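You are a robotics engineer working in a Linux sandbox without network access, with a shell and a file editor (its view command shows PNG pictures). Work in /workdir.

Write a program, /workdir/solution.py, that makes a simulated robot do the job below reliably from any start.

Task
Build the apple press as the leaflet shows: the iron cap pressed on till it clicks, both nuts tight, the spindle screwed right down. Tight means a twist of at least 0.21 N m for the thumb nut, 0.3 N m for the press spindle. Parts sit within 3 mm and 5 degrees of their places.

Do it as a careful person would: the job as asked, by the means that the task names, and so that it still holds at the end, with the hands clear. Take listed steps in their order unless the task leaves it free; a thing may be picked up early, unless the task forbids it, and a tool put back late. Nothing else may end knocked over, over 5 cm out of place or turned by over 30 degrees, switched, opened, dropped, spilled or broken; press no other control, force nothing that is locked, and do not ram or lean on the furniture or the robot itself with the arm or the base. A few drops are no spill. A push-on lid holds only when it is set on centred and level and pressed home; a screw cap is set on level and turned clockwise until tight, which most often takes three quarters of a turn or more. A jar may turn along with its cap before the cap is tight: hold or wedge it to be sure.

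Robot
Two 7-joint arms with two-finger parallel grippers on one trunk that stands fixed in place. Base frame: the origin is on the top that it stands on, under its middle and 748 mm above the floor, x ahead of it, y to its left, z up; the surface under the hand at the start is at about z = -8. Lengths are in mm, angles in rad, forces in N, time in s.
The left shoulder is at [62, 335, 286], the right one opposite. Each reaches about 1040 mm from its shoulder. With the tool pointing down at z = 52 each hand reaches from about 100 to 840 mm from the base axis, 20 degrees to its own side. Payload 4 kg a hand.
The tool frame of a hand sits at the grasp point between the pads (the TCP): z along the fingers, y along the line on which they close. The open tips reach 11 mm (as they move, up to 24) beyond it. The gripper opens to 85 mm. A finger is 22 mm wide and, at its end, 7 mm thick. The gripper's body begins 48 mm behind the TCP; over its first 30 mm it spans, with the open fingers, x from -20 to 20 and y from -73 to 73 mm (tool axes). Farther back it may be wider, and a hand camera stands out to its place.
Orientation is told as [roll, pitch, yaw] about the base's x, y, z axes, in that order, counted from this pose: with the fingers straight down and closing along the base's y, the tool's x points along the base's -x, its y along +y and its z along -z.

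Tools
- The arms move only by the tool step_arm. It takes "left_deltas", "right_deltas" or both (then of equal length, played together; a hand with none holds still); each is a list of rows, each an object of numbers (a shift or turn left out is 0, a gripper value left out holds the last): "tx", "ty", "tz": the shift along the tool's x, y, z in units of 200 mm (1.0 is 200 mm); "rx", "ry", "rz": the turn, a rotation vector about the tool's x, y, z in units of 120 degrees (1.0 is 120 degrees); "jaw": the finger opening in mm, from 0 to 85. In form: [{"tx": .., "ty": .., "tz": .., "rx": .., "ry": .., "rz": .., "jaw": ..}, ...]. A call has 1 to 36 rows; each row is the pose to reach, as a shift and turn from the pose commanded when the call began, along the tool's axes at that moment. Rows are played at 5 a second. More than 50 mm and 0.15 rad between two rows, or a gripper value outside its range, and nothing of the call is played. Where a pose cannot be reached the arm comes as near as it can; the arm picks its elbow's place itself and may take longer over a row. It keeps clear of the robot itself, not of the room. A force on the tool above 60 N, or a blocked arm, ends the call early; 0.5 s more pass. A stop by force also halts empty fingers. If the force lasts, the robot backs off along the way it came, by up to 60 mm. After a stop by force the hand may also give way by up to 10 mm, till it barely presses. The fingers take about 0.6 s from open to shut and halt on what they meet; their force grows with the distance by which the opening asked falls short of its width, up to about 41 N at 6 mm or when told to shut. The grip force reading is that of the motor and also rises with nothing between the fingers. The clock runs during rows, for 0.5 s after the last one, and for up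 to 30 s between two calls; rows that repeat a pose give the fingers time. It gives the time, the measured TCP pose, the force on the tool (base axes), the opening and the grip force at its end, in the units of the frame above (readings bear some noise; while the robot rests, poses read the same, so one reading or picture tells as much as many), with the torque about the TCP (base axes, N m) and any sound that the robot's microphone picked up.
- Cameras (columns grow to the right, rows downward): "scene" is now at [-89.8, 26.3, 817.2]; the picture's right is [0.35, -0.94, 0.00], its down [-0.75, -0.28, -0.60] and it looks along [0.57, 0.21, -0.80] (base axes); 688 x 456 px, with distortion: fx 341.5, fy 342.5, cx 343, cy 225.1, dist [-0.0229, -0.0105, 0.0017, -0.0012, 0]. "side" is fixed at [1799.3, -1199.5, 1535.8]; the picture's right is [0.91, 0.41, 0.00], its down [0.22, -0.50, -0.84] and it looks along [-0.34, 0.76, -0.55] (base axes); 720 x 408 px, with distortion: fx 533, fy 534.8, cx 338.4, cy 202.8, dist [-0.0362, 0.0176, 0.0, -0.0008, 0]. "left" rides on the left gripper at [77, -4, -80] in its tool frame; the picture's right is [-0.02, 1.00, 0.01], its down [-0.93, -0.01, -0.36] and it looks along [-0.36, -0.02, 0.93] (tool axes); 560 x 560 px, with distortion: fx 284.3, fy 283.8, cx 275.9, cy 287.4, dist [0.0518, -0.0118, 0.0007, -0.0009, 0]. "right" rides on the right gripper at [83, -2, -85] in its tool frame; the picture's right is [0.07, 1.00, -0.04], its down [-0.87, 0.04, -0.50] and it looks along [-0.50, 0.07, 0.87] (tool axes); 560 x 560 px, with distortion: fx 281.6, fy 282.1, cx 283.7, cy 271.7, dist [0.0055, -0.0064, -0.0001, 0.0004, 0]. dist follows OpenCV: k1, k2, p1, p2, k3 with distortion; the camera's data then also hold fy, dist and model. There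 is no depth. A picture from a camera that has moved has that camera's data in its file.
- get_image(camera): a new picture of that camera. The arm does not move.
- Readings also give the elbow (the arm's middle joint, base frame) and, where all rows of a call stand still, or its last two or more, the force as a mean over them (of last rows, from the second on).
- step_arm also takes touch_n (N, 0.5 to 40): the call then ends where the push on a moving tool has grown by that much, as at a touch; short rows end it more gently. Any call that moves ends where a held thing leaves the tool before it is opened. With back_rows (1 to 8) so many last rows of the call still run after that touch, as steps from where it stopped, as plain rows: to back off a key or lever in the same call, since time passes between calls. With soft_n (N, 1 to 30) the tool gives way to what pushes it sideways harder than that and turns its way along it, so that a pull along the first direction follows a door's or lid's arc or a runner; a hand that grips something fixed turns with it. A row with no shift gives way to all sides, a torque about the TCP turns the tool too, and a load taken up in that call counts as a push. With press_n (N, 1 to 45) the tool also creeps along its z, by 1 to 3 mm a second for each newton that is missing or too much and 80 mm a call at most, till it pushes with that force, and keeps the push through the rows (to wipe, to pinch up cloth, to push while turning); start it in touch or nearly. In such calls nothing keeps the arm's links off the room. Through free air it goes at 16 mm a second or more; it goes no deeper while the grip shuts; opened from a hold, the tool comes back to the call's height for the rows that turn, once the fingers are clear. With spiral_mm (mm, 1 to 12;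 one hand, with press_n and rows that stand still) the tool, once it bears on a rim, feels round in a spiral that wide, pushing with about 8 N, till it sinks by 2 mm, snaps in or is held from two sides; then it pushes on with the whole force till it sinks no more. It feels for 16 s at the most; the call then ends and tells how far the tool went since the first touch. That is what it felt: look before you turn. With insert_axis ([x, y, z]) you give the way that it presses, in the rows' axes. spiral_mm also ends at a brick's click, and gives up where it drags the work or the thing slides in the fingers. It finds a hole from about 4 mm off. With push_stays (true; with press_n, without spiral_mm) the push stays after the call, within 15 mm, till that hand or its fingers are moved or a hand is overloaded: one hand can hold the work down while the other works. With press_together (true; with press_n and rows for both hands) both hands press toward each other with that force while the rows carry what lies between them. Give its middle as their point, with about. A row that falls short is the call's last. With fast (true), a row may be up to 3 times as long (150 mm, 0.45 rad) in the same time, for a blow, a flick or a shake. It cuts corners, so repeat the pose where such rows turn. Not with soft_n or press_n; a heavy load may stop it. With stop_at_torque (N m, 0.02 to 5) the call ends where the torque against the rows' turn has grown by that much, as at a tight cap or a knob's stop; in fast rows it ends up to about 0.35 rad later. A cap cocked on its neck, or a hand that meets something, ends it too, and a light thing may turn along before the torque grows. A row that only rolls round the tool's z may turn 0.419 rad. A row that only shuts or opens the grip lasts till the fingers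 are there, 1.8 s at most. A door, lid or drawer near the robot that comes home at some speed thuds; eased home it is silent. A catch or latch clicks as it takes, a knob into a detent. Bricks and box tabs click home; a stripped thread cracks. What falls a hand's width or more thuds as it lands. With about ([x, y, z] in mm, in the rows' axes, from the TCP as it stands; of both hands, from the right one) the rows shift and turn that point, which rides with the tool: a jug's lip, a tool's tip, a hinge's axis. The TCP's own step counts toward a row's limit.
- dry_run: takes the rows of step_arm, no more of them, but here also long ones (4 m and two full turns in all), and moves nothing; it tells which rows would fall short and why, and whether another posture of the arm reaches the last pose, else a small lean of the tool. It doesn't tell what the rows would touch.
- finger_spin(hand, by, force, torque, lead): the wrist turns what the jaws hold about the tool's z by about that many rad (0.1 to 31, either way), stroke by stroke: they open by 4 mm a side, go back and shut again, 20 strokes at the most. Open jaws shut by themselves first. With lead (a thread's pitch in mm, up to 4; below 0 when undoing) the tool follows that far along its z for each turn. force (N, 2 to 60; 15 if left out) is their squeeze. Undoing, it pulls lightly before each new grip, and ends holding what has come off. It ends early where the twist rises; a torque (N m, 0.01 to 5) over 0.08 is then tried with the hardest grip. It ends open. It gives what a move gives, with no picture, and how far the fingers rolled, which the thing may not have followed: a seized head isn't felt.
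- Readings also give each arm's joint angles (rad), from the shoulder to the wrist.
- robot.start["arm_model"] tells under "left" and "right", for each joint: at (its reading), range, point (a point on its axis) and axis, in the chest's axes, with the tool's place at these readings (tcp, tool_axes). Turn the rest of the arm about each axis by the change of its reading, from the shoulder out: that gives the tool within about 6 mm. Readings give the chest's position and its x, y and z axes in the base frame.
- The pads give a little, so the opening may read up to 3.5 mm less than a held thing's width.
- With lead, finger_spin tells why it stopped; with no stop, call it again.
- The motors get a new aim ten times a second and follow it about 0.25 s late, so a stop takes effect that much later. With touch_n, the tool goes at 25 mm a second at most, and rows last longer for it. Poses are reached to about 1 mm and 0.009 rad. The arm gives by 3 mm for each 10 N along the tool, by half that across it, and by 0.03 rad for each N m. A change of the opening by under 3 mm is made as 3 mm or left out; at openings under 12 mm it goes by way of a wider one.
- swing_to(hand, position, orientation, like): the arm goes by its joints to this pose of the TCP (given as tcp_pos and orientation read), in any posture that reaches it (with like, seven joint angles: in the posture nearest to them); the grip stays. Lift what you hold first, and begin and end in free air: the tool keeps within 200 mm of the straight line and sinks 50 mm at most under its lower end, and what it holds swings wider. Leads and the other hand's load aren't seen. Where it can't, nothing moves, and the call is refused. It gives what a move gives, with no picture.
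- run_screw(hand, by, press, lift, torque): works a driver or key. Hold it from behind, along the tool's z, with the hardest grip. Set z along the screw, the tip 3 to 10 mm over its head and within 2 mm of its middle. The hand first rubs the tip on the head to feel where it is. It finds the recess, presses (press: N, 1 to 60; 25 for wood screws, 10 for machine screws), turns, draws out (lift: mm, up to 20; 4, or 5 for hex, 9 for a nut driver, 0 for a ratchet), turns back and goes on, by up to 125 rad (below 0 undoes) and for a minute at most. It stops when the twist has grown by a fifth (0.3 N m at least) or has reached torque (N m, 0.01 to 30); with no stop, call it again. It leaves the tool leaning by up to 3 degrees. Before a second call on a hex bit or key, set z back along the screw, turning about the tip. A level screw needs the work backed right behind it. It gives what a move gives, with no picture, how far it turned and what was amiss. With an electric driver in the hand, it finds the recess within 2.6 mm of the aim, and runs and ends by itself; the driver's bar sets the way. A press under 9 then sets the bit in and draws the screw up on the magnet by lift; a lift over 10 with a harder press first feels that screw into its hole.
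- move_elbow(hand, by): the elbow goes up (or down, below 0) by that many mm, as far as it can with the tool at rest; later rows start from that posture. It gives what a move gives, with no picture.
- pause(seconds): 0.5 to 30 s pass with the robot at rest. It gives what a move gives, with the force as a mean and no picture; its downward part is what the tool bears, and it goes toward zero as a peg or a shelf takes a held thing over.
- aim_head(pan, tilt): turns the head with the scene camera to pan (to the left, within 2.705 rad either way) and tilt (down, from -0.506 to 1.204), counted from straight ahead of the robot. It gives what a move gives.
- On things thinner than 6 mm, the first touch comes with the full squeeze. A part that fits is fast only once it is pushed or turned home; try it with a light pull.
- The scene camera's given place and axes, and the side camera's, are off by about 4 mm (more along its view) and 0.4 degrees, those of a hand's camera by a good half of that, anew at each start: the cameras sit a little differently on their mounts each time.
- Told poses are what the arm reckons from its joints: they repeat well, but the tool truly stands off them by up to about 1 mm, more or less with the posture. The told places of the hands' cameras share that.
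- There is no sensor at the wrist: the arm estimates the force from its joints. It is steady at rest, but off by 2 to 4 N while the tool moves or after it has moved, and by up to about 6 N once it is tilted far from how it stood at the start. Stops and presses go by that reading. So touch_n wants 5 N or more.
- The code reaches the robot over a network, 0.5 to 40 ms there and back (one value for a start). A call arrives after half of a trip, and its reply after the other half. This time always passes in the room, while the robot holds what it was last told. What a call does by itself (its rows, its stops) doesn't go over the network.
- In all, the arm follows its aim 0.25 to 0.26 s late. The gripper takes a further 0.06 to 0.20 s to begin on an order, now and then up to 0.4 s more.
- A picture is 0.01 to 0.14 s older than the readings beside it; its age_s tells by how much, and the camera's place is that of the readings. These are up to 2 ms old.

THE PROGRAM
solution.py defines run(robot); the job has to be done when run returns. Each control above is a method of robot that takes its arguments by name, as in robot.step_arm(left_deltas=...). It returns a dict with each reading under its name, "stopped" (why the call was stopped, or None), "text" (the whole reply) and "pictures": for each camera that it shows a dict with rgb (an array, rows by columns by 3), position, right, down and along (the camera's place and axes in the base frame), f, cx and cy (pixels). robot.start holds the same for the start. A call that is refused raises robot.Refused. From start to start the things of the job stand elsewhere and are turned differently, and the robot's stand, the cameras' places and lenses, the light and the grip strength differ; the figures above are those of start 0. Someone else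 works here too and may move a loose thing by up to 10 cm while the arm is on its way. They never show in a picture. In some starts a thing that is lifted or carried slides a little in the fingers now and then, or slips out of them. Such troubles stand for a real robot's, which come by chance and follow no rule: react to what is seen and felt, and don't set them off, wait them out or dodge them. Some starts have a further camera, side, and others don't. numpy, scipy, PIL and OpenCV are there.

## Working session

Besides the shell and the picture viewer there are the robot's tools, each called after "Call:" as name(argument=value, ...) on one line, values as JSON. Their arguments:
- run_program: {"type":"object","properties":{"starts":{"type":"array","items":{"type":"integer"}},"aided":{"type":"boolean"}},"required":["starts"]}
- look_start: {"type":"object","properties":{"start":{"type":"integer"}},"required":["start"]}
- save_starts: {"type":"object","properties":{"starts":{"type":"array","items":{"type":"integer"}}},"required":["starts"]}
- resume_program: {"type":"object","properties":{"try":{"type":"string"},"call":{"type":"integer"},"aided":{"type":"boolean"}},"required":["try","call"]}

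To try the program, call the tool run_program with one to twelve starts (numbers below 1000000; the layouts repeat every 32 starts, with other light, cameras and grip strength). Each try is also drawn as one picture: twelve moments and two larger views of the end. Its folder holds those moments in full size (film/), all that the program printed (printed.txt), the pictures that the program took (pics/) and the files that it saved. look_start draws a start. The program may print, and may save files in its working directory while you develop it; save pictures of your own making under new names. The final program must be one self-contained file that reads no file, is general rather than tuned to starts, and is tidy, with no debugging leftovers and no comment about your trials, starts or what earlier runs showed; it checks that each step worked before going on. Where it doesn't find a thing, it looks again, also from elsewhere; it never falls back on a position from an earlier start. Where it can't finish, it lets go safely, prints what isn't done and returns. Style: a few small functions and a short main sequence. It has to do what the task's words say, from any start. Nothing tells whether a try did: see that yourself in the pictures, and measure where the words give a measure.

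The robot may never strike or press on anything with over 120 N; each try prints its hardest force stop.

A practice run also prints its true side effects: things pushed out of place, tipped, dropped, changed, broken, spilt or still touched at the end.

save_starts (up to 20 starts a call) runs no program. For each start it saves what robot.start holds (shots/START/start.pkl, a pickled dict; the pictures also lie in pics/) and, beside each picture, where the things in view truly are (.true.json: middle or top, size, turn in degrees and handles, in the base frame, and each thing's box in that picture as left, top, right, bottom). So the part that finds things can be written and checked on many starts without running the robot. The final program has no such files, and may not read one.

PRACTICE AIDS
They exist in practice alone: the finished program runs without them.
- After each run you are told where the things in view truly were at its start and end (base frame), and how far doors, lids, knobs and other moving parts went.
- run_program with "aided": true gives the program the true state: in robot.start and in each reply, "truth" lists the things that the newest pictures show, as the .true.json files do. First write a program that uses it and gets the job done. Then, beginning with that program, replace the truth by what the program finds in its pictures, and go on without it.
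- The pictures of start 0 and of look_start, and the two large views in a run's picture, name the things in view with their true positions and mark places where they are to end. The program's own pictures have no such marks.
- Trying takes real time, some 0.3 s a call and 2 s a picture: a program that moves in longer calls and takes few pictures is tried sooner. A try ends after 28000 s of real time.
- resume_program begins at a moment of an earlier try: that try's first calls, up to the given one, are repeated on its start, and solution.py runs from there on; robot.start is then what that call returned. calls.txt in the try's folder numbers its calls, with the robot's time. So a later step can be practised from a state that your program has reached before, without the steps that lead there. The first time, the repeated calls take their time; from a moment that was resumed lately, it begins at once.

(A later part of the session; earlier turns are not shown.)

View /workdir/view/a.png

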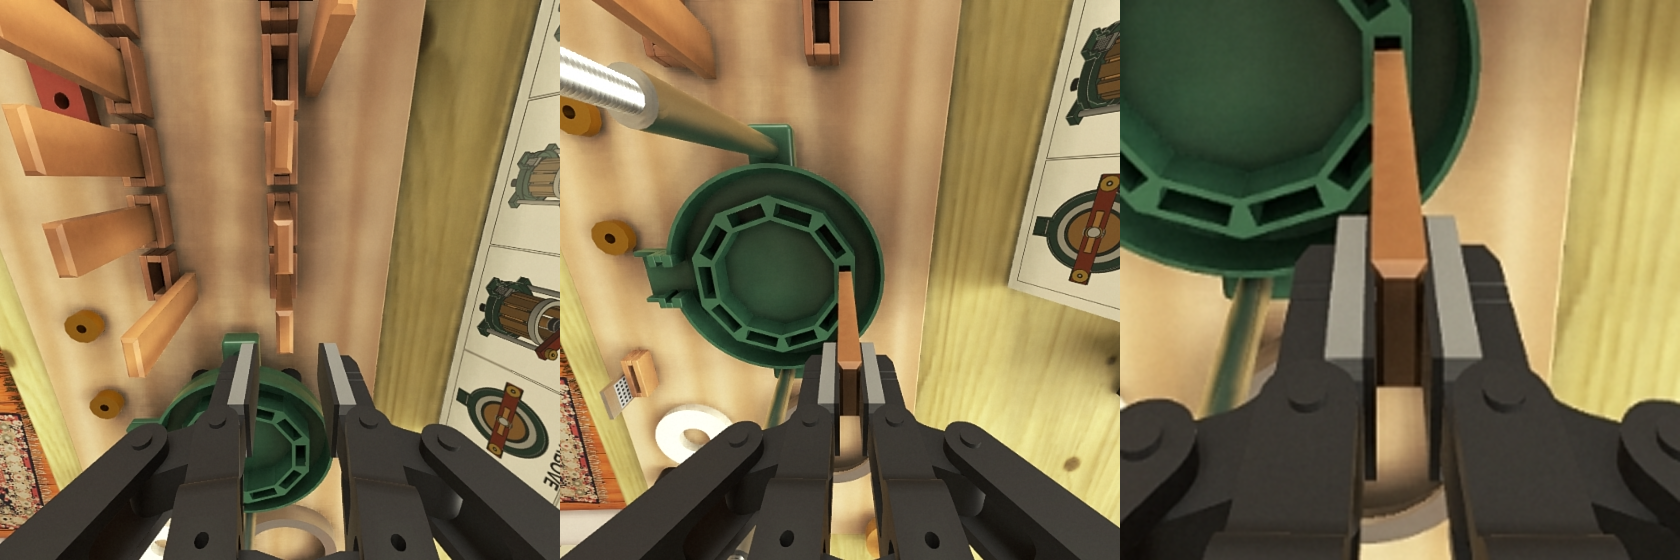

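```bash
cd /workdir && ls && wc -l src/*.py dev/*.py && cat src/a_geometry.py src/b_models.py
```

```text
__pycache__
build.sh
dev
pics
runs
shots
solution.py
src
start0
view
  177 src/a_geometry.py
   80 src/b_models.py
  196 src/c_vision.py
  142 src/d_arm.py
  114 src/e_bench.py
   16 dev/S.py
   32 dev/geo.py
   15 dev/hooks.py
   41 dev/lib0.py
   41 dev/meas1.py
   18 dev/meas2.py
   36 dev/meas3.py
   12 dev/meas4.py
   23 dev/meas5.py
   19 dev/mont.py
   15 dev/t1.py
   10 dev/t2.py
   18 dev/t3.py
    4 dev/t4.py
   15 dev/truth.py
   37 dev/x1.py
   38 dev/x2.py
 1099 total
"""Builds the apple press with two arms and their hand cameras.

Every part is a small model of boxes and tubes.  The models' edges are fitted to
the pictures to find the parts, on the table and in the fingers, and the same
models tell which grips and ways are free.  Lengths are in mm, angles in rad.
"""
import copy
import itertools

import cv2
import numpy as np
from numpy.linalg import inv, norm
from scipy.spatial.transform import Rotation

X, Y, Z = np.eye(3)
PI = np.pi
DEG = PI / 180


class Failed(Exception):
    """A step did not work."""


# ---------------------------------------------------------------- geometry

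def unit(v):
    return v / np.maximum(norm(v, axis=-1, keepdims=True), 1e-9)


def shift(x=0.0, y=0.0, z=0.0):
    pose = np.eye(4)
    pose[:3, 3] = x, y, z
    return pose


def turn(rotvec):
    pose = np.eye(4)
    pose[:3, :3] = cv2.Rodrigues(np.asarray(rotvec, float))[0]
    return pose


def frame(origin, z, x):
    """The pose with this z axis whose x axis is as near to x as it can be."""
    z = unit(np.asarray(z, float))
    y = unit(np.cross(z, x))
    pose = shift(*origin)
    pose[:3, :3] = np.c_[np.cross(y, z), y, z]
    return pose


def carry(pose, points):
    return np.asarray(points) @ pose[:3, :3].T + pose[:3, 3]


def nudged(pose, step):
    """The pose shifted by step[:3] and turned on the spot by step[3:6]."""
    new = turn(step[3:6]) @ pose
    new[:3, 3] = pose[:3, 3] + step[:3]
    return new


def between(a, b):
    """The step that nudges pose a into pose b."""
    return np.r_[b[:3, 3] - a[:3, 3], Rotation.from_matrix(b[:3, :3] @ a[:3, :3].T).as_rotvec()]


def line(a, b):
    """Rows of (point, direction) along a straight edge."""
    a, b = np.asarray(a, float), np.asarray(b, float)
    count = int(np.clip(norm(b - a) / 3, 2, 20))
    along = (np.arange(count)[:, None] + 0.8) / (count + 0.6)
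    return np.hstack([a + (b - a) * along, np.tile(unit(b - a), (count, 1))])


def loop(corners):
    return np.vstack([line(a, b) for a, b in zip(corners, np.roll(corners, 1, 0))])


def oblong(x, y, z):
    return np.array([(x, y, z), (-x, y, z), (-x, -y, z), (x, -y, z)])


def circle(radius, z):
    a = np.linspace(0, 2 * PI, int(np.clip(2.5 * radius, 16, 72)), endpoint=False)
    return np.c_[radius * np.cos(a), radius * np.sin(a), z + 0 * a, -np.sin(a), np.cos(a), 0 * a]


def carry_edges(pose, edges):
    return np.hstack([carry(pose, edges[:, :3]), edges[:, 3:] @ pose[:3, :3].T])


class Shape:
    """Boxes and tubes (pose, half sizes, bore; a box has a bore below 0) with their sharp edges."""

    def __init__(self, poses, half, bore, edges):
        self.poses, self.half, self.bore, self.edges = map(np.asarray, (poses, half, bore, edges))

    def at(self, pose, scale=1.0):
        poses = self.poses.copy()
        poses[:, :3, 3] *= scale
        edges = carry_edges(pose, self.edges * np.repeat([scale, 1], 3))
        return Shape(pose @ poses, self.half * scale, self.bore * scale, edges)

    def local(self, points):
        return (np.atleast_2d(points) - self.poses[:, None, :3, 3]) @ self.poses[:, :3, :3]

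    def outline(self, eye):
        """The sharp edges, and the flanks of the tubes as they show from the eye."""
        edges = [self.edges]
        for pose, half, bore, (seen,) in zip(self.poses, self.half, self.bore, self.local(eye)):
            if bore >= 0 and norm(seen[:2]) > 1.2 * half[0]:
                for side in (-1, 1):
                    a = np.arctan2(seen[1], seen[0]) + side * np.arccos(half[0] / norm(seen[:2]))
                    flank = half * (np.cos(a), np.sin(a), 1)
                    edges.append(line(*carry(pose, [flank * (1, 1, -1), flank])))
        return np.vstack(edges)

    def hides(self, points, eye):
        """Which of the points the eye cannot see for this shape."""
        p = self.local(points)
        d = self.local(eye) - p + 1e-7
        half, bore = self.half[:, None] - 0.25, self.bore[:, None]
        ends = (-half - p) / d, (half - p) / d
        enter, leave = np.minimum(*ends).max(2).clip(0), np.maximum(*ends).min(2).clip(None, 1)
        a, b, c = ((u[..., :2] * v[..., :2]).sum(2) for u, v in ((d, d), (p, d), (p, p)))
        outer, inner = (np.sqrt(np.maximum(b * b - a * (c - r * r), 0)) for r in (half[..., 0], bore + 0.25))
        enter = np.where(bore < 0, enter, np.maximum(enter, (-b - outer) / a))
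        leave = np.where(bore < 0, leave, np.minimum(leave, (-b + outer) / a))
        in_bore = (bore > 0) & (enter > (-b - inner) / a) & (leave < (-b + inner) / a)
        return ((enter < leave) & ~in_bore).any(0)

    def distance(self, points):
        """How far each point is from the shape; below 0 inside it."""
        p = np.abs(self.local(points))
        out = p - self.half[:, None]
        tubes = self.bore >= 0
        radius, bore = np.hypot(p[tubes, :, 0], p[tubes, :, 1]), self.bore[tubes, None]
        out[tubes, :, 0] = radius - self.half[tubes, :1]
        out[tubes, :, 1] = np.where(bore > 0, bore - radius, -np.inf)
        return (norm(out.clip(0), axis=2) + out.max(2).clip(None, 0)).min(0)


def join(*shapes, edges=None):
    poses, half, bore, own = (np.concatenate([getattr(s, name) for s in shapes])
                              for name in ("poses", "half", "bore", "edges"))
    return Shape(poses, half, bore, own if edges is None else np.vstack(edges))


def box(size, middle=(0, 0, 0)):
    x, y, z = half = np.divide(size, 2)
    top, foot = oblong(x, y, z), oblong(x, y, -z)
    edges = np.vstack([loop(top), loop(foot), *map(line, top, foot)])
    return Shape([np.eye(4)], [half], [-1.0], edges).at(shift(*middle))


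def tube(radius, low, high, bore=0.0):
    z = (high - low) / 2
    edges = np.vstack([circle(r, end) for r in (radius, bore) if r for end in (z, -z)])
    return Shape([np.eye(4)], [(radius, radius, z)], [bore], edges).at(shift(z=low + z))


def gap(a, b, far=40.0):
    """The least distance between two shapes, or far if it is more than that."""
    least = far
    for solid, other in ((a, b), (b, a)):
        points = other.edges[:, :3]
        middle, extent = solid.poses[:, :3, 3], (np.abs(solid.poses[:, :3, :3]) @ solid.half[..., None])[..., 0]
        low, high = middle - extent - far, middle + extent + far
        points = points[((points > low.min(0)) & (points < high.max(0))).all(1)]
        if len(points):
            near = ((low < points.max(0)) & (high > points.min(0))).all(1)
            if near.any():
                part = Shape(solid.poses[near], solid.half[near], solid.bore[near], ())
                least = min(least, part.distance(points).min())
    return least


# ---------------------------------------------------------------- models
# The press's frame lies on the board under its middle: x to the spout, the posts along y.
# All measures are at size 1; the kit's true size is measured on the press.

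FLOOR, RIM, SOCKET, GROOVE = 28, 48, 54, 88
POST, SHOULDER, STUD_TOP = 96, 174, 202
BOARD_THICKNESS = 12


def press_shape():
    corners = (np.arange(10) + 0.5) * PI / 5
    decagon = np.c_[np.cos(corners), np.sin(corners), 0 * corners] / np.cos(PI / 10)
    socket = loop(oblong(4.75, 13.25, RIM) + SOCKET * X)
    bowl = np.vstack([circle(85.9, 44), circle(82.8, 44)])
    posts = [tube(*size).at(shift(y=y)) for y in (POST, -POST)
             for size in ((7, 30, SHOULDER), (4, SHOULDER, STUD_TOP))]
    guides = [box((17.5, 8.8, 26), (86.8, y, RIM - 13)) for y in (17.3, -17.3)]
    edges = [loop(decagon * r + RIM * Z) for r in (45.9, 62.1)]
    edges += [carry_edges(turn(Z * k * PI / 5), socket) for k in range(10)]
    edges += [bowl[bowl[:, 0] < 79], *(p.edges for p in posts), *(g.edges[g.edges[:, 2] > RIM - 1] for g in guides)]
    return join(tube(86, 22, 44, 82.8), tube(83, 22, FLOOR), tube(62, FLOOR, RIM, 47), *posts, *guides,
                box((30, 226, 16), (0, 0, 22)), box((30, 40, 12), (95, 0, 28)), edges=edges)


def beam_shape():
    bar, bush = box((225, 29.6, 14), (0, 0, 7)), tube(14, 14, 22, 6.2)
    holes = [carry_edges(shift(x=x), circle(4.5, z)) for x in (POST, -POST) for z in (0, 14)]
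    return join(bar, bush, edges=[bar.edges, bush.edges, *holes])


def spindle_shape():
    handle = tube(6.2, -43, 43).at(shift(z=73) @ turn(Y * PI / 2))
    return join(tube(5, 0, 61), tube(10, 61, 83), handle)


def tip_reach(opening):
    """How far the finger tips stand beyond the TCP."""
    return np.sqrt(57.15 ** 2 - (opening / 2 - 5.5) ** 2) - 32.8


def finger_shape(opening):
    y, z = opening / 2, tip_reach(opening)

    def link(a, b, width, thickness):
        a, b = np.r_[0, a], np.r_[0, b]
        return box((width, thickness, norm(b - a) + 10)).at(frame((a + b) / 2, b - a, X))

    return join(box((22, 6.8, 37.5), (0, y + 3.4, z - 18.75)), box((16, 6, 36), (0, y + 9.6, z - 23.5)),
                link((y + 7, z - 45), (y + 26, z - 51), 27, 12), link((y + 7, z - 47), (13, -80), 39, 12),
                link((y + 26, z - 49), (55 + y / 8, -60 - y * 0.65), 27, 13))


def hand_shape(opening):
    finger = finger_shape(opening)
    hand = join(finger, finger.at(turn(Z * PI)), box((32, 50, 54), (0, 0, -75)), box((32, 76, 40), (0, 0, -83)),
                tube(39, -200, -99), tube(50, -360, -200), box((24, 40, 42), (-47, 0, -101)),
                box((44, 40, 40), (85, -3, -98)), box((50, 96, 70), (60, 0, -143)))
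    return join(hand, edges=[hand.edges[::3]])


PRESS = press_shape()
BOARD = box((338, 792, BOARD_THICKNESS), (34, 2, -BOARD_THICKNESS / 2))
TABLE = box((3000, 3000, 40), (0, 0, -BOARD_THICKNESS - 20))
HOLDERS = join(box((16, 53, 16), (160, 111, 8)),
               *(box((23, 40, 18), (x, -171.5 - 46 * k, 9)) for x in (64.3, -40.8) for k in range(5)))
STAND, STAND_PLACE = tube(20, 0, 30, 6.7), shift(65, 326)
SHAPES = {
    "sieve": box((33, 4, 44), (0, 0, 22)),
    "ring": tube(45, 0, 8.8, 17.8),
    "stave": box((25.8, 9, 115), (0, 0, 57.5)),
    "hoop": join(tube(65.5, 0, 17, 62), tube(65, 14, 17, 50.8),
                 edges=[circle(65.5, 0), circle(65.5, 17), circle(50.8, 17), circle(50.8, 14)]),
    "plunger": join(tube(45, 0, 16), tube(14, 16, 116)),
    "cap": tube(17.9, 0, 14.6),
    "beam": beam_shape(),
    "nut": join(tube(14.7, 4, 14, 4), tube(9, 0, 4, 4)),
    "spindle": spindle_shape(),
}
```

```bash
cd /workdir && cat src/c_vision.py
```

```text
# ---------------------------------------------------------------- fitting models to pictures

class View:
    """An undistorted picture with its camera's pose and the hand that blocks a part of it."""

    def __init__(self, picture, mount_error=np.eye(4), hand=None):
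        self.focal = np.array([picture["f"], picture.get("fy", picture["f"])])
        self.centre = np.array([picture["cx"], picture["cy"]])
        self.size = np.array(picture["rgb"].shape[1::-1])
        lens = np.r_[np.c_[np.diag(self.focal), self.centre], [Z]]
        maps = cv2.initUndistortRectifyMap(lens, np.array(picture.get("dist", [0.0] * 5)), None, lens,
                                           tuple(self.size), cv2.CV_32FC1)
        image = cv2.remap(picture["rgb"].astype(np.float32), *maps, cv2.INTER_CUBIC, borderMode=cv2.BORDER_REPLICATE)
        self.image = cv2.GaussianBlur(image, (0, 0), 0.7)
        self.pose = frame(picture["position"], picture["along"], picture["right"]) @ mount_error
        self.hand = hand and Shape(hand.poses[:12], hand.half[:12] + 1.5, hand.bore[:12], hand.edges)

    @property
    def eye(self):
        return self.pose[:3, 3]

    def pixels(self, points):
        p = (points - self.eye) @ self.pose[:3, :3]
        return self.centre + self.focal * p[..., :2] / np.maximum(p[..., 2:], 1e-3)

    def shows(self, points, *blockers):
        pixels = self.pixels(points)
        shown = ((pixels > 10) & (pixels < self.size - 11)).all(1)
        for shape in (self.hand, *blockers):
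            if shape is not None and shown.any():
                shown[shown] = ~shape.hides(points[shown], self.eye)
        return shown

    def edges_of(self, shape, blockers=None):
        edges = shape.outline(self.eye)
        return edges[self.shows(edges[:, :3], shape, blockers)]


def sample(image, pixels, how=cv2.INTER_LINEAR):
    return cv2.remap(image, pixels.astype(np.float32), None, how, borderMode=cv2.BORDER_REPLICATE)


def grain(image, blur):
    """Per pixel, the direction of the edges nearby as a complex number of twice their angle, 0 to 1 long."""
    gx, gy = (cv2.Scharr(image, -1, *order, scale=1 / 32) for order in ((1, 0), (0, 1)))
    xx, yy, xy = ((a * b).sum(2) for a, b in ((gx, gx), (gy, gy), (gx, gy)))
    field = np.dstack([yy - xx, -2 * xy]) / (xx + yy + 30)[..., None]
    return cv2.GaussianBlur(field, (0, 0), blur)


def edge_matches(view, edges, reach):
    """For each edge point: the pixels that it moves across its edge per mm, and the picture's edges there."""
    points = edges[:, :3]
    pixels = view.pixels(points)
    along = unit(view.pixels(points + edges[:, 3:] * 0.1) - pixels)
    across = along[:, ::-1] * (1, -1)
    slopes = np.stack([((view.pixels(points + axis * 0.1) - pixels) * across).sum(1) * 10 for axis in (X, Y, Z)], 1)
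    steps = np.arange(-reach - 1, reach + 1.1, 0.5)
    probes = pixels[:, None] + across[:, None] * steps[:, None]
    left, middle, right = (sample(view.image, probes + along[:, None] * k, cv2.INTER_CUBIC) for k in (-1, 0, 1))
    profile = (left + middle + right) / 3
    rise, skew = norm(profile[:, 2:] - profile[:, :-2], axis=2), norm(right - left, axis=2)[:, 2:-2] / 2
    before, peak, after = rise[:, :-2], rise[:, 1:-1], rise[:, 2:]
    offsets = steps[2:-2] + (0.25 * (after - before) / np.maximum(2 * peak - before - after, 1e-6)).clip(-1, 1)
    strength = ((peak > before) & (peak >= after)) * peak ** 2 / (peak ** 2 + 8 * skew ** 2 + 30)
    return slopes, offsets, strength


def best_step(slopes, offsets, strength, so_far, reach):
    """The change of the unknowns, in units of their spread, that lays the model's edges on the picture's."""
    step = np.zeros(slopes.shape[1])
    for blur in np.geomspace(reach / 2, reach / 4, 8):
        weight = strength * np.exp(-0.5 * ((offsets - (slopes @ step)[:, None]) / blur) ** 2)
        weight /= (weight.sum(1, keepdims=True) + 0.3) * 4 * blur ** 2
        step = np.linalg.solve(slopes.T @ (slopes * weight.sum(1)[:, None]) + np.eye(len(step)),
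                               slopes.T @ (weight * offsets).sum(1) - so_far)
    return step


def twist_slopes(slopes, points, pivot):
    """The slopes for a shift along and a turn about the pivot's axes."""
    return np.hstack([slopes @ pivot[:3, :3], np.cross(points - pivot[:3, 3], slopes) @ pivot[:3, :3]])


def about(pivot, step):
    return pivot @ nudged(np.eye(4), step) @ inv(pivot)


def fit(shape, pose, views, spread, blockers=None, pivot=None, reaches=(5, 3, 2)):
    """The pose near this one that suits the views best; spread tells how far it may be off at the pivot."""
    pivot = shift(*pose[:3, 3]) if pivot is None else pivot
    spread, so_far = np.asarray(spread, float), np.zeros(6)
    for reach in reaches:
        placed, rows = shape.at(about(pivot, so_far * spread) @ pose), []
        for view in views:
            edges = view.edges_of(placed, blockers)
            if len(edges):
                slopes, offsets, strength = edge_matches(view, edges, reach)
                rows.append((twist_slopes(slopes, edges[:, :3], pivot) * spread, offsets, strength))
        if rows:
            so_far += best_step(*map(np.vstack, zip(*rows)), so_far, reach)
    return about(pivot, so_far * spread) @ pose


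def support(shape, views, blockers=None):
    """The share of the shape's visible edge points that the views bear out, and their number."""
    found = [np.zeros(0)]
    for view in views:
        edges = view.edges_of(shape, blockers)
        if len(edges):
            slopes, offsets, strength = edge_matches(view, edges, 3)
            slack = np.hypot(0.7, 0.5 * norm(slopes, axis=1))[:, None]
            found.append((strength * np.exp(-0.5 * (offsets / slack) ** 2)).max(1))
    found = np.concatenate(found)
    return found.sum() / (len(found) + 5), len(found)


def calibrate(pose, size, views, reaches, known=False):
    """Fits the press's pose and size, unless known, together with the error of the camera's mount."""
    spread = np.r_[np.array([20, 20, 10, 0, 0, 0.1, 0.05]) * (0.01 if known else 1), 2, 2, 3, 0.005, 0.005, 0.005]
    so_far, error = np.zeros(13), np.eye(4)
    for reach in reaches:
        rows = []
        for view in views:
            edges = view.edges_of(PRESS.at(pose, size))
            slopes, offsets, strength = edge_matches(view, edges, reach)
            points = edges[:, :3]
            slopes = np.c_[twist_slopes(slopes, points, shift(*pose[:3, 3])),
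                           (slopes * (points - pose[:3, 3])).sum(1), -twist_slopes(slopes, points, view.pose)]
            rows.append((slopes * spread, offsets, strength))
        step = best_step(*map(np.vstack, zip(*rows)), so_far, reach)
        so_far += step
        step *= spread
        pose, size, change = nudged(pose, step), size * (1 + step[6]), nudged(np.eye(4), step[7:])
        error = error @ change
        for view in views:
            view.pose = view.pose @ change
    return pose, size, error


def plane_grid(area, half, cell):
    xs, ys = (np.arange(-h, h + 0.1, cell) for h in half)
    return carry(area, np.dstack([*np.meshgrid(xs, ys), np.zeros((len(ys), len(xs)))]))


def grain_on(grid, views):
    """The edge directions that the views agree on in the plane of the grid."""
    total, count = 0, 0
    for view in views:
        coarse = grid[::4, ::4]
        shown = view.shows(coarse.reshape(-1, 3)).reshape(coarse.shape[:2]).astype(np.float32)
        shown = cv2.resize(shown, grid.shape[1::-1])[..., None]
        total = total + grain(sample(view.image, view.pixels(grid)), 0.8) * shown
        count = count + shown
    return total / (count + 0.7)


def candidates(shape, views, area, half, headings, most, cell=1.5):
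    """The poses in the area where the shape's outline from above shows best in the views."""
    above = 1e5 * Z + (3, 2, 0)
    edges = shape.outline(above)
    edges = edges[~shape.hides(edges[:, :3], above) & (np.abs(edges[:, 5]) < 0.5)]
    covered = (norm(edges[:, None, :2] - edges[:, :2], axis=2) < 1) & (edges[:, None, 2] < edges[:, 2] - 1)
    edges = edges[~covered.any(1)]
    levels = np.round((edges[:, 2] - edges[:, 2].max()) / 10)
    grid = plane_grid(area, half, cell)
    fields = {level: grain_on(grid + Z * edges[levels == level, 2].mean(), views) for level in np.unique(levels)}
    radius = int(norm(edges[:, :2], axis=1).max() / cell) + 2
    scores = np.zeros((len(headings), *grid.shape[:2]), np.float32)
    for score, heading in zip(scores, headings):
        for level, field in fields.items():
            turned = carry_edges(turn(Z * heading), edges[levels == level])
            columns, rows = (np.round(turned[:, :2] / cell).astype(int) + radius).T
            angles = 2 * np.arctan2(turned[:, 4], turned[:, 3])
            for channel, weights in enumerate((np.cos(angles), np.sin(angles))):
                kernel = np.zeros((2 * radius + 1,) * 2, np.float32)
                np.add.at(kernel, (rows, columns), weights / len(edges))
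                score += cv2.filter2D(field[..., channel], -1, kernel, borderType=cv2.BORDER_CONSTANT)
    best = scores.max(0)
    peaks = np.argwhere(best == cv2.dilate(best, np.ones((7, 7), np.uint8)))
    peaks = peaks[np.argsort(-best[tuple(peaks.T)])[:most]]
    return [frame(grid[r, c], Z, area[:3, 0]) @ turn(Z * headings[scores[:, r, c].argmax()]) for r, c in peaks]


def greenest_spot(views):
    """Where the views show the most of the press's dark green over the table."""
    grid = plane_grid(shift(500, 0, 40), (400, 650), 5)
    total = 0
    for view in views:
        shown = view.shows(grid.reshape(-1, 3)).reshape(grid.shape[:2])
        red, green, blue = np.log(sample(view.image, view.pixels(grid)).clip(0) + 8).transpose(2, 0, 1)
        total = total + np.minimum(green - red + 0.05, blue - red + 0.2).clip(0, 0.3) * (green > blue) * shown
    total = cv2.blur(total, (25, 25))
    return grid[np.unravel_index(total.argmax(), total.shape)]
```

```bash
cd /workdir && cat src/d_arm.py src/e_bench.py
```

```text
# ---------------------------------------------------------------- arms

UPPER_ARM, FOREARM, HAND = 421.0, 314.4, 309.6


class Arm:
    """One arm.  A stance is its wrist's radius, bearing and height, the tool's axis and the wrist's roll."""

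    def __init__(self, robot, side):
        self.robot, self.side = robot, side
        joints = robot.start["arm_model"][side]["point"]
        self.shoulder = np.r_[joints[0][:2], joints[1][2]] + robot.start["chest position"]
        self.mount_error, self.calibrated = np.eye(4), False
        self.note(robot.start)
        self.jaw = min(self.opening, 85)

    def note(self, reply):
        read = {name: np.array(reply[f"{self.side}_{name}"])
                for name in ("tcp_pos", "orientation", "force", "torque", "opening", "elbow")}
        self.pose = shift(*read["tcp_pos"])
        self.pose[:3, :3] = Rotation.from_euler("xyz", read["orientation"]).as_matrix() * (-1, 1, -1)
        self.force, self.torque, self.elbow = read["force"], read["torque"], read["elbow"]
        self.opening, self.reply = float(read["opening"]), reply
        return reply

    def rows(self, poses):
        steps = (between(np.eye(4), inv(self.pose) @ pose) / np.repeat([200, 120 * DEG], 3) for pose in poses)
        return [dict(zip(("tx", "ty", "tz", "rx", "ry", "rz"), step.tolist()), jaw=float(self.jaw)) for step in steps]

    def play(self, poses, **options):
        for first in range(0, len(poses), 36):
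            rows = self.rows(poses[first:first + 36])
            if self.note(self.robot.step_arm(**{f"{self.side}_deltas": rows}, **options))["stopped"]:
                break
        return self.reply

    def slide(self, goal, pace=20.0, **options):
        """Moves straight to the goal, by pace mm a row."""
        step = between(self.pose, goal)
        count = int(max(norm(step[:3]), 330 * norm(step[3:])) / pace) + 1
        return self.play([nudged(self.pose, step * (k + 1) / count) for k in range(count)], **options)

    def lift(self, height, pace=20.0, **options):
        return self.slide(shift(z=height) @ self.pose, pace, **options)

    def set_jaw(self, opening):
        self.jaw = np.clip(opening, 0, 85)
        self.play([self.pose])

    def view(self):
        picture = self.robot.get_image(camera=self.side)["pictures"][self.side]
        view = View(picture, self.mount_error, hand_shape(self.opening).at(self.pose))
        self.mount = inv(self.pose) @ view.pose
        return view

    def elbow_for(self, wrist):
        span = norm(wrist - self.shoulder)
        ahead = unit(wrist - self.shoulder)
        along = (UPPER_ARM ** 2 - FOREARM ** 2 + span ** 2) / (2 * span)
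        return self.shoulder + ahead * along + unit(Z - ahead * ahead[2]) * np.sqrt(max(UPPER_ARM ** 2 - along ** 2, 0))

    def unrolled(self, wrist, axis):
        """The tool's pose with the last joint in the middle of its range."""
        return frame(wrist + HAND * axis, axis, wrist - self.elbow_for(wrist))

    def stance(self, pose):
        axis = pose[:3, 2]
        wrist = pose[:3, 3] - HAND * axis
        x, y = (wrist - self.shoulder)[:2]
        rolled = pose[:3, 0] @ self.unrolled(wrist, axis)[:3, :3]
        bearing = np.arctan2(y, x)
        return np.r_[np.hypot(x, y), bearing, wrist[2], axis @ turn(Z * bearing)[:3, :3],
                     np.arctan2(rolled[1], rolled[0])]

    def pose_at(self, stance):
        swung = turn(Z * stance[1])[:3, :3]
        wrist = self.shoulder * (1, 1, 0) + swung[:, 0] * stance[0] + Z * stance[2]
        return self.unrolled(wrist, swung @ unit(stance[3:6])) @ turn(Z * stance[6])

    def leeway(self, stance):
        """About how many mm the stance is from the end of the arm's reach; below 0 beyond it."""
        wrist = self.shoulder * (1, 1, 0) + (stance[0], 0, stance[2])
        span, forearm, axis = norm(wrist - self.shoulder), unit(wrist - self.elbow_for(wrist)), unit(stance[3:6])
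        bend, hinge = np.arccos(np.clip(forearm @ axis, -1, 1)), unit(np.cross(forearm, axis))
        return min(728 - span, span - 265, stance[0] - 190,
                   200 * min(2.0 - bend, bend - 0.3, hinge[1] + 0.3, 2.9 - abs(stance[6])))

    def reaches(self, pose):
        return self.leeway(self.stance(pose)) > 0

    def raised(self, stance, height):
        """The stance with the TCP at least this high, drawn in or out as far as the reach asks."""
        stance = stance + np.eye(7)[2] * max(0, height - self.pose_at(stance)[2, 3])
        while self.leeway(stance) < 0 and abs(stance[0] - 380) > 10:
            stance[0] += 10 * np.sign(380 - stance[0])
        return stance

    def leg(self, a, b, pace):
        """Stances from a to b, in steps that move no point of the hand by much more than pace."""
        turned = abs(b[1] - a[1]) + abs(b[6] - a[6]) + 2 * norm(b[3:6] - a[3:6])
        length = norm((b - a)[:3] * (1, max(a[0], b[0]), 1)) + 130 * turned
        return np.linspace(a, b, int(length / pace) + 2)

    def leg_is_free(self, a, b, body, room, need):
        stances, k = self.leg(a, b, 4), 0
        while k < len(stances):
            clear = gap(body.at(self.pose_at(stances[k])), room)
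            if clear < need or self.leeway(stances[k]) < min(self.leeway(a), self.leeway(b), 0) - 4:
                return False
            k += max(2, int((clear - need / 2) / 4))
        return True

    def route(self, goal, body, room):
        """The corners of a free way up, across and down to the goal."""
        ends = self.stance(self.pose), self.stance(goal)
        needs = [min(14, 0.6 * clear, clear - 1) for clear in (gap(body.at(p), room) for p in (self.pose, goal))]
        lowest = min(self.pose[2, 3], goal[2, 3])
        for across, height in itertools.product((18, 6), np.arange(lowest, max(lowest + 1, 470), 25)):
            up, down = (self.raised(end, height) for end in ends)
            legs = (up, down, across), (ends[0], up, needs[0]), (down, ends[1], needs[1])
            if all(self.leg_is_free(a, b, body, room, need) for a, b, need in legs):
                return [ends[0], up, down, ends[1]]
        raise Failed("no free way for the arm")

    def follow(self, corners):
        poses = [self.pose]
        for a, b in zip(corners, corners[1:]):
            if not np.allclose(a, b):
                fine = [self.pose_at(stance) for stance in self.leg(a, b, 2)]
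                for pose in fine:
                    step, left = between(poses[-1], pose), norm(pose[:3, 3] - fine[-1][:3, 3])
                    if norm(step[:3]) > min(44, 12 + left) or norm(step[3:]) > 0.125:
                        poses.append(pose)
                poses.append(fine[-1])
        self.play(poses[1:])

    def raise_elbow(self):
        sag = self.elbow_for(carry(self.pose, -HAND * Z))[2] - self.elbow[2]
        if sag > 15:
            self.note(self.robot.move_elbow(hand=self.side, by=float(sag)))


# ---------------------------------------------------------------- the bench

class Part:
    def __init__(self, kind, pose, size):
        self.kind, self.pose, self.shape = kind, pose, SHAPES[kind].at(np.eye(4), size)
        self.built_in = False


class Bench:
    """What is known of the press and its parts, and the arms that work among them, one at a time."""

    def __init__(self, robot):
        self.robot = robot
        self.arms = [Arm(robot, side) for side in ("left", "right")]
        self.press, self.size = None, 1.0
        self.parts, self.views = [], []
        self.held, self.hold = None, None

    def spot(self, x=0.0, y=0.0, z=0.0):
        """The pose of a place given in the press's frame at size 1."""
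        return self.press @ shift(*np.multiply((x, y, z), self.size))

    def things(self, without=None):
        fixed = join(PRESS, HOLDERS, STAND.at(STAND_PLACE)).at(self.press, self.size)
        return join(fixed, *(p.shape.at(p.pose) for p in self.parts if p not in (without, self.held)))

    def ground(self):
        return join(BOARD, TABLE).at(self.press, self.size)

    def room(self, without=None):
        """All that a hand keeps clear of, with the arms' feet and the space behind the board, where the leaflet is."""
        feet = [tube(55, 0, 340).at(shift(*arm.shoulder[:2])) for arm in self.arms]
        if self.press is None:
            return join(*feet, box((3000, 3000, 420)))
        leaflet = box((300, 1300, 360), (-150, -530, 180)).at(self.spot(-180) @ turn(Y * -25 * DEG))
        return join(*feet, leaflet, self.ground(), self.things(without))

    def body(self, arm):
        hand = hand_shape(max(arm.opening, arm.jaw))
        return join(hand, self.held.shape.at(self.hold)) if self.held and arm is self.arm else hand

    def travel(self, goal, arm=None):
        arm = arm or self.arm
        for _ in range(3):
            arm.raise_elbow()
            arm.follow(arm.route(goal, self.body(arm), self.room()))
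            off = between(arm.pose, goal)
            if norm(off[:3]) < 4 and norm(off[3:]) < 0.03:
                return
            print("travel off", off.round(2), arm.reply["stopped"], [k for k in arm.reply["text"].split("\n") if "reach" in k])
        raise Failed("the arm did not get there")

    def park(self, arm):
        self.travel(arm.pose_at(np.r_[370, np.sign(arm.shoulder[1]) * 1.15, 650, -Z, arm.stance(arm.pose)[6]]), arm)

    def use(self, arm):
        if arm is not self.arm:
            self.park(self.arm)
            self.arm = arm
        if not arm.calibrated:
            arm.calibrated = True
            views = self.circle_press()
            arm.mount_error = calibrate(self.press, self.size, views, (6, 4, 3, 2, 2), known=True)[2]

    def viewpoint(self, arm, target, eye):
        """A free pose in reach from which the arm's camera sees the target, and how far it is from the eye."""
        body, room, roll = self.body(arm), self.room(), arm.stance(arm.pose)[6]
        easy = arm.shoulder + unit((eye - arm.shoulder) * (1, 1, 0)) * 420 + 60 * Z
        for share in np.arange(0, 1.01, 0.1):
            place, options = eye + (easy - eye) * share, []
            for spin, nod in itertools.product(np.arange(0, 2 * PI, PI / 8), (0, -0.3)):
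                pose = frame(place, target - place, Y) @ turn(Z * spin) @ turn(X * nod) @ inv(arm.mount)
                stance = arm.stance(pose)
                if arm.leeway(stance) > 0:
                    options.append((np.arccos(-pose[2, 2]) + 0.1 * abs(stance[6] - roll) - nod, pose))
            for _, pose in sorted(options, key=lambda option: option[0]):
                if gap(body.at(pose), room) > 20:
                    return pose, norm(place - eye)
        return None, np.inf

    def look(self, target, eye, any_arm=False):
        options = [(*self.viewpoint(arm, target, eye), arm) for arm in (self.arms if any_arm else [self.arm])]
        pose, _, arm = min(options, key=lambda option: option[1] + 50 * (option[2] is not self.arm))
        if pose is None:
            raise Failed("no place to look from")
        self.use(arm)
        self.travel(pose)
        return arm.view()

    def circle_press(self):
        sights = [((20, 110, 30), (-90, 90, 300)), ((20, -110, 30), (-90, -90, 320)), ((30, 0, 30), (20, -60, 380)),
                  ((40, -100, 30), (150, -90, 300)), ((40, 100, 30), (150, 90, 260))]
        return [self.look(self.spot(*target)[:3, 3], self.spot(*eye)[:3, 3]) for target, eye in sights]

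    def find_press(self):
        views = [View(self.robot.start["pictures"]["scene"]), *(arm.view() for arm in self.arms)]
        spot = greenest_spot(views)
        self.park(self.arms[1])
        self.arm.calibrated = True
        views = [self.look(spot, spot + offset) for offset in ((60, 60, 340), (-60, 60, 340))]
        found = []
        for height in (-3, 6, 15):
            for pose in candidates(PRESS.at(np.eye(4), 0.97), views, shift(*spot[:2], height), (200, 200),
                                   np.arange(0, 2 * PI, 3 * DEG), 1):
                pose, size, _ = calibrate(pose, 0.97, [copy.copy(v) for v in views], (6, 4, 3, 2))
                found.append((support(PRESS.at(pose, size), views)[0], pose, size))
        print([round(f[0], 2) for f in found])
        _, self.press, self.size = max(found, key=lambda f: f[0])
        views += self.circle_press()
        self.press, self.size, self.arm.mount_error = calibrate(self.press, self.size, views, (8, 6, 4, 3, 2, 2))
        self.views = views
```

```bash
cd /workdir && cat build.sh dev/hooks.py dev/x2.py dev/S.py dev/mont.py dev/truth.py
```

```text
#!/bin/bash
cd /workdir; cat src/*.py "$@" > solution.py; python3 -m py_compile solution.py
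# ---- dev hooks
import pickle, time
np.set_printoptions(suppress=True, linewidth=170, precision=2)
def vec(p): return (between(np.eye(4), p) * [1, 1, 1, 57.3, 57.3, 57.3]).round(2)
NAMES = {"oak stave": "stave", "drain ring": "ring", "spout sieve": "sieve", "basket hoop": "hoop", "wooden plunger": "plunger", "cross beam": "beam", "iron cap": "cap"}
def truth_parts(things, size):
    out = []
    for t in things:
        if t["name"] in NAMES:
            out.append(Part(NAMES[t["name"]], shift(*t["centre"][:2], t["foot_top_z"][0]) @ turn(Z * t["yaw"] * DEG), size))
    return out
def extra(r): return [l for l in r["text"].split("\n") if not l.startswith(("left_", "right_", "chest", "head", "time", "left joints", "right joints"))]
def say(arm, tag, goal=None):
    r = arm.reply
    print(f"{r['time_s']:6.1f} {tag}", "" if goal is None else (between(goal, arm.pose) * [1, 1, 1, 57.3, 57.3, 57.3]).round(2), "f", arm.force, "t", arm.torque, "o", arm.opening, r[arm.side + "_gripper_force"], extra(r))
def run(robot):
    b = Bench(robot)
    b.find_press(); a = b.arm
    print(vec(b.press), b.size, vec(a.mount_error))
    b.parts = truth_parts(robot.start["truth"], b.size)
    a.jaw = 0; g = b.spot(-60, 120, 0) @ turn(X * PI) @ turn(Z * -1.57) @ shift(z=-24.4)
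    g = b.spot(40, 230, 0) @ turn(X * PI) @ shift(z=-24.4)
    b.travel(shift(z=20) @ g)
    for z in (2, 0, -2, -4, -6): a.slide(shift(z=z) @ g, 5); say(a, f"touch {z}", g)
    a.lift(30)
    part = b.parts[9]; H = 115 * b.size
    grip = shift(z=H - 20 + 23) @ turn(X * PI)
    if not a.reaches(part.pose @ grip): part.pose = part.pose @ turn(Z * PI)
    a.jaw = 26; b.travel(shift(z=40) @ part.pose @ grip)
    part.pose = fit(part.shape, part.pose, [a.view()] + b.views[2:], [2, 2, .1, .01, .01, .05], b.things(part)); print(vec(part.pose))
    a.slide(part.pose @ grip, 12); say(a, "at", part.pose @ grip); a.set_jaw(0); say(a, "shut", part.pose @ grip)
    b.held, b.hold = part, inv(grip); a.lift(40)
    def measure():
        v = a.view()
        p = fit(part.shape, a.pose @ b.hold, [v], [2, .5, 2, .01, .03, .01], b.things(), a.pose @ shift(z=12))
        b.hold = inv(a.pose) @ p
        q = fit(PRESS.at(np.eye(4), b.size), b.press, [v], [.7, .7, .4, 0, 0, .003], part.shape.at(p), reaches=(3, 2))
        print("  hold", vec(grip @ b.hold), round(support(part.shape.at(p), [v])[0], 2), "press", vec(inv(b.press) @ q))
        return q @ inv(b.press)
    seat = b.press @ turn(Z * PI) @ shift(SOCKET * b.size, 0, FLOOR * b.size) @ turn(Z * PI / 2)
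    b.travel(shift(z=28) @ seat @ inv(b.hold))
    for dx, dy in ((0, 0), (0, .5), (0, -.5), (0, 1), (0, -1), (0, 1.5), (0, -1.5), (.5, 0), (-.5, 0), (1, 0), (-1, 0), (1.5, 0), (-1.5, 0), (2, 2)):
        s = measure() @ seat @ shift(dx, dy)
        for k in range(5):
            a.slide(shift(z=22 - .3 * k) @ s @ inv(b.hold)); e = vec(inv(s) @ a.pose @ b.hold)
            if norm(e[:2]) < .2: break
        if dx == 2: break
        a.slide(shift(z=12) @ s @ inv(b.hold), 2, touch_n=8)
        print(dx, dy, k, e, "->", vec(inv(s) @ a.pose @ b.hold), a.force, bool(a.reply["stopped"]))
        a.slide(shift(z=26) @ s @ inv(b.hold), 5)
    a.lift(-1); a.play([a.pose] * 4, press_n=8, spiral_mm=4); say(a, "spiral"); print(vec(inv(seat) @ a.pose @ b.hold)); measure()
    a.set_jaw(24); a.lift(40)
    print([t for t in robot.get_image(camera="left")["truth"] if "stave" in t["name"] and t["centre"][1] > 150])
import glob,sys,time,pickle
sys.path.insert(0,'/workdir/dev')
for _f in sorted(glob.glob('/workdir/src/*.py')): exec(compile(open(_f).read(),_f,'exec'))
from geo import load
from mont import mont
from truth import truth,start
np.set_printoptions(suppress=True,linewidth=170,precision=2)
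def overlay(view,shapes,size=300,blockers=None,pad=10,full=False):
    E=np.vstack([view.edges_of(s,blockers) for s in shapes]); uv=view.pixels(E[:,:3])
    if full or not len(uv): lo=np.zeros(2); k=size/view.size.max()
    else: lo=uv.min(0)-pad; k=size/(uv.max(0)+pad-lo).max()
    im=cv2.warpAffine(np.clip(view.image[:,:,::-1],0,255).astype(np.uint8),np.array([[k,0,-k*lo[0]],[0,k,-k*lo[1]]]),(size,size),flags=cv2.INTER_CUBIC)
    for a in np.round((uv-lo)*k).astype(int):
        if k>1.5: cv2.circle(im,tuple(a),1,(255,0,0),-1)
        else: im[min(a[1],size-1),min(a[0],size-1)]=(255,60,0)
    return im
import sys,cv2,numpy as np
def mont(ims,out,cols=3,scale=1,flip=False,labels=None):
    L=[]
    for i,im in enumerate(ims):
        lab=labels[i] if labels else None
        if isinstance(im,str):
            lab=lab or '/'.join(im.split('/')[-3::2]); im=cv2.imread(im)
        if flip: im=im[::-1,::-1]
        im=cv2.resize(im,None,fx=scale,fy=scale,interpolation=cv2.INTER_CUBIC if scale>1 else cv2.INTER_AREA)
        if lab:
            cv2.putText(im,lab,(4,14),0,.45,(0,0,0),3); cv2.putText(im,lab,(4,14),0,.45,(255,255,255),1)
        L.append(im)
    h=max(i.shape[0] for i in L); w=max(i.shape[1] for i in L)
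    cols=min(cols,len(L))
    W=np.zeros((h*((len(L)+cols-1)//cols),w*cols,3),np.uint8)
    for k,i in enumerate(L): W[k//cols*h:k//cols*h+i.shape[0],k%cols*w:k%cols*w+i.shape[1]]=i
    cv2.imwrite(out,W)
if __name__=='__main__':
    mont(sys.argv[5:],sys.argv[1],int(sys.argv[2]),float(sys.argv[3]),sys.argv[4]=='1')
import json,glob,pickle
def truth(s):
    out={}
    for f in glob.glob(f'/workdir/shots/{s}/pics/*.true.json'):
        for t in json.load(open(f))['things']:
            out[(t['name'],tuple(t.get('centre',t.get('top'))))]={k:v for k,v in t.items() if k!='box'}
    return list(out.values())
def start(s): return pickle.load(open(f'/workdir/shots/{s}/start.pkl','rb'))
if __name__=='__main__':
    import sys
    for s in map(int,sys.argv[1:]):
        d=start(s)
        print('==',s,d['left_tcp_pos'],d['right_tcp_pos'],d['head pan, tilt'],list(d['pictures']))
        for t in truth(s):
            print('  ',*t.values())
```

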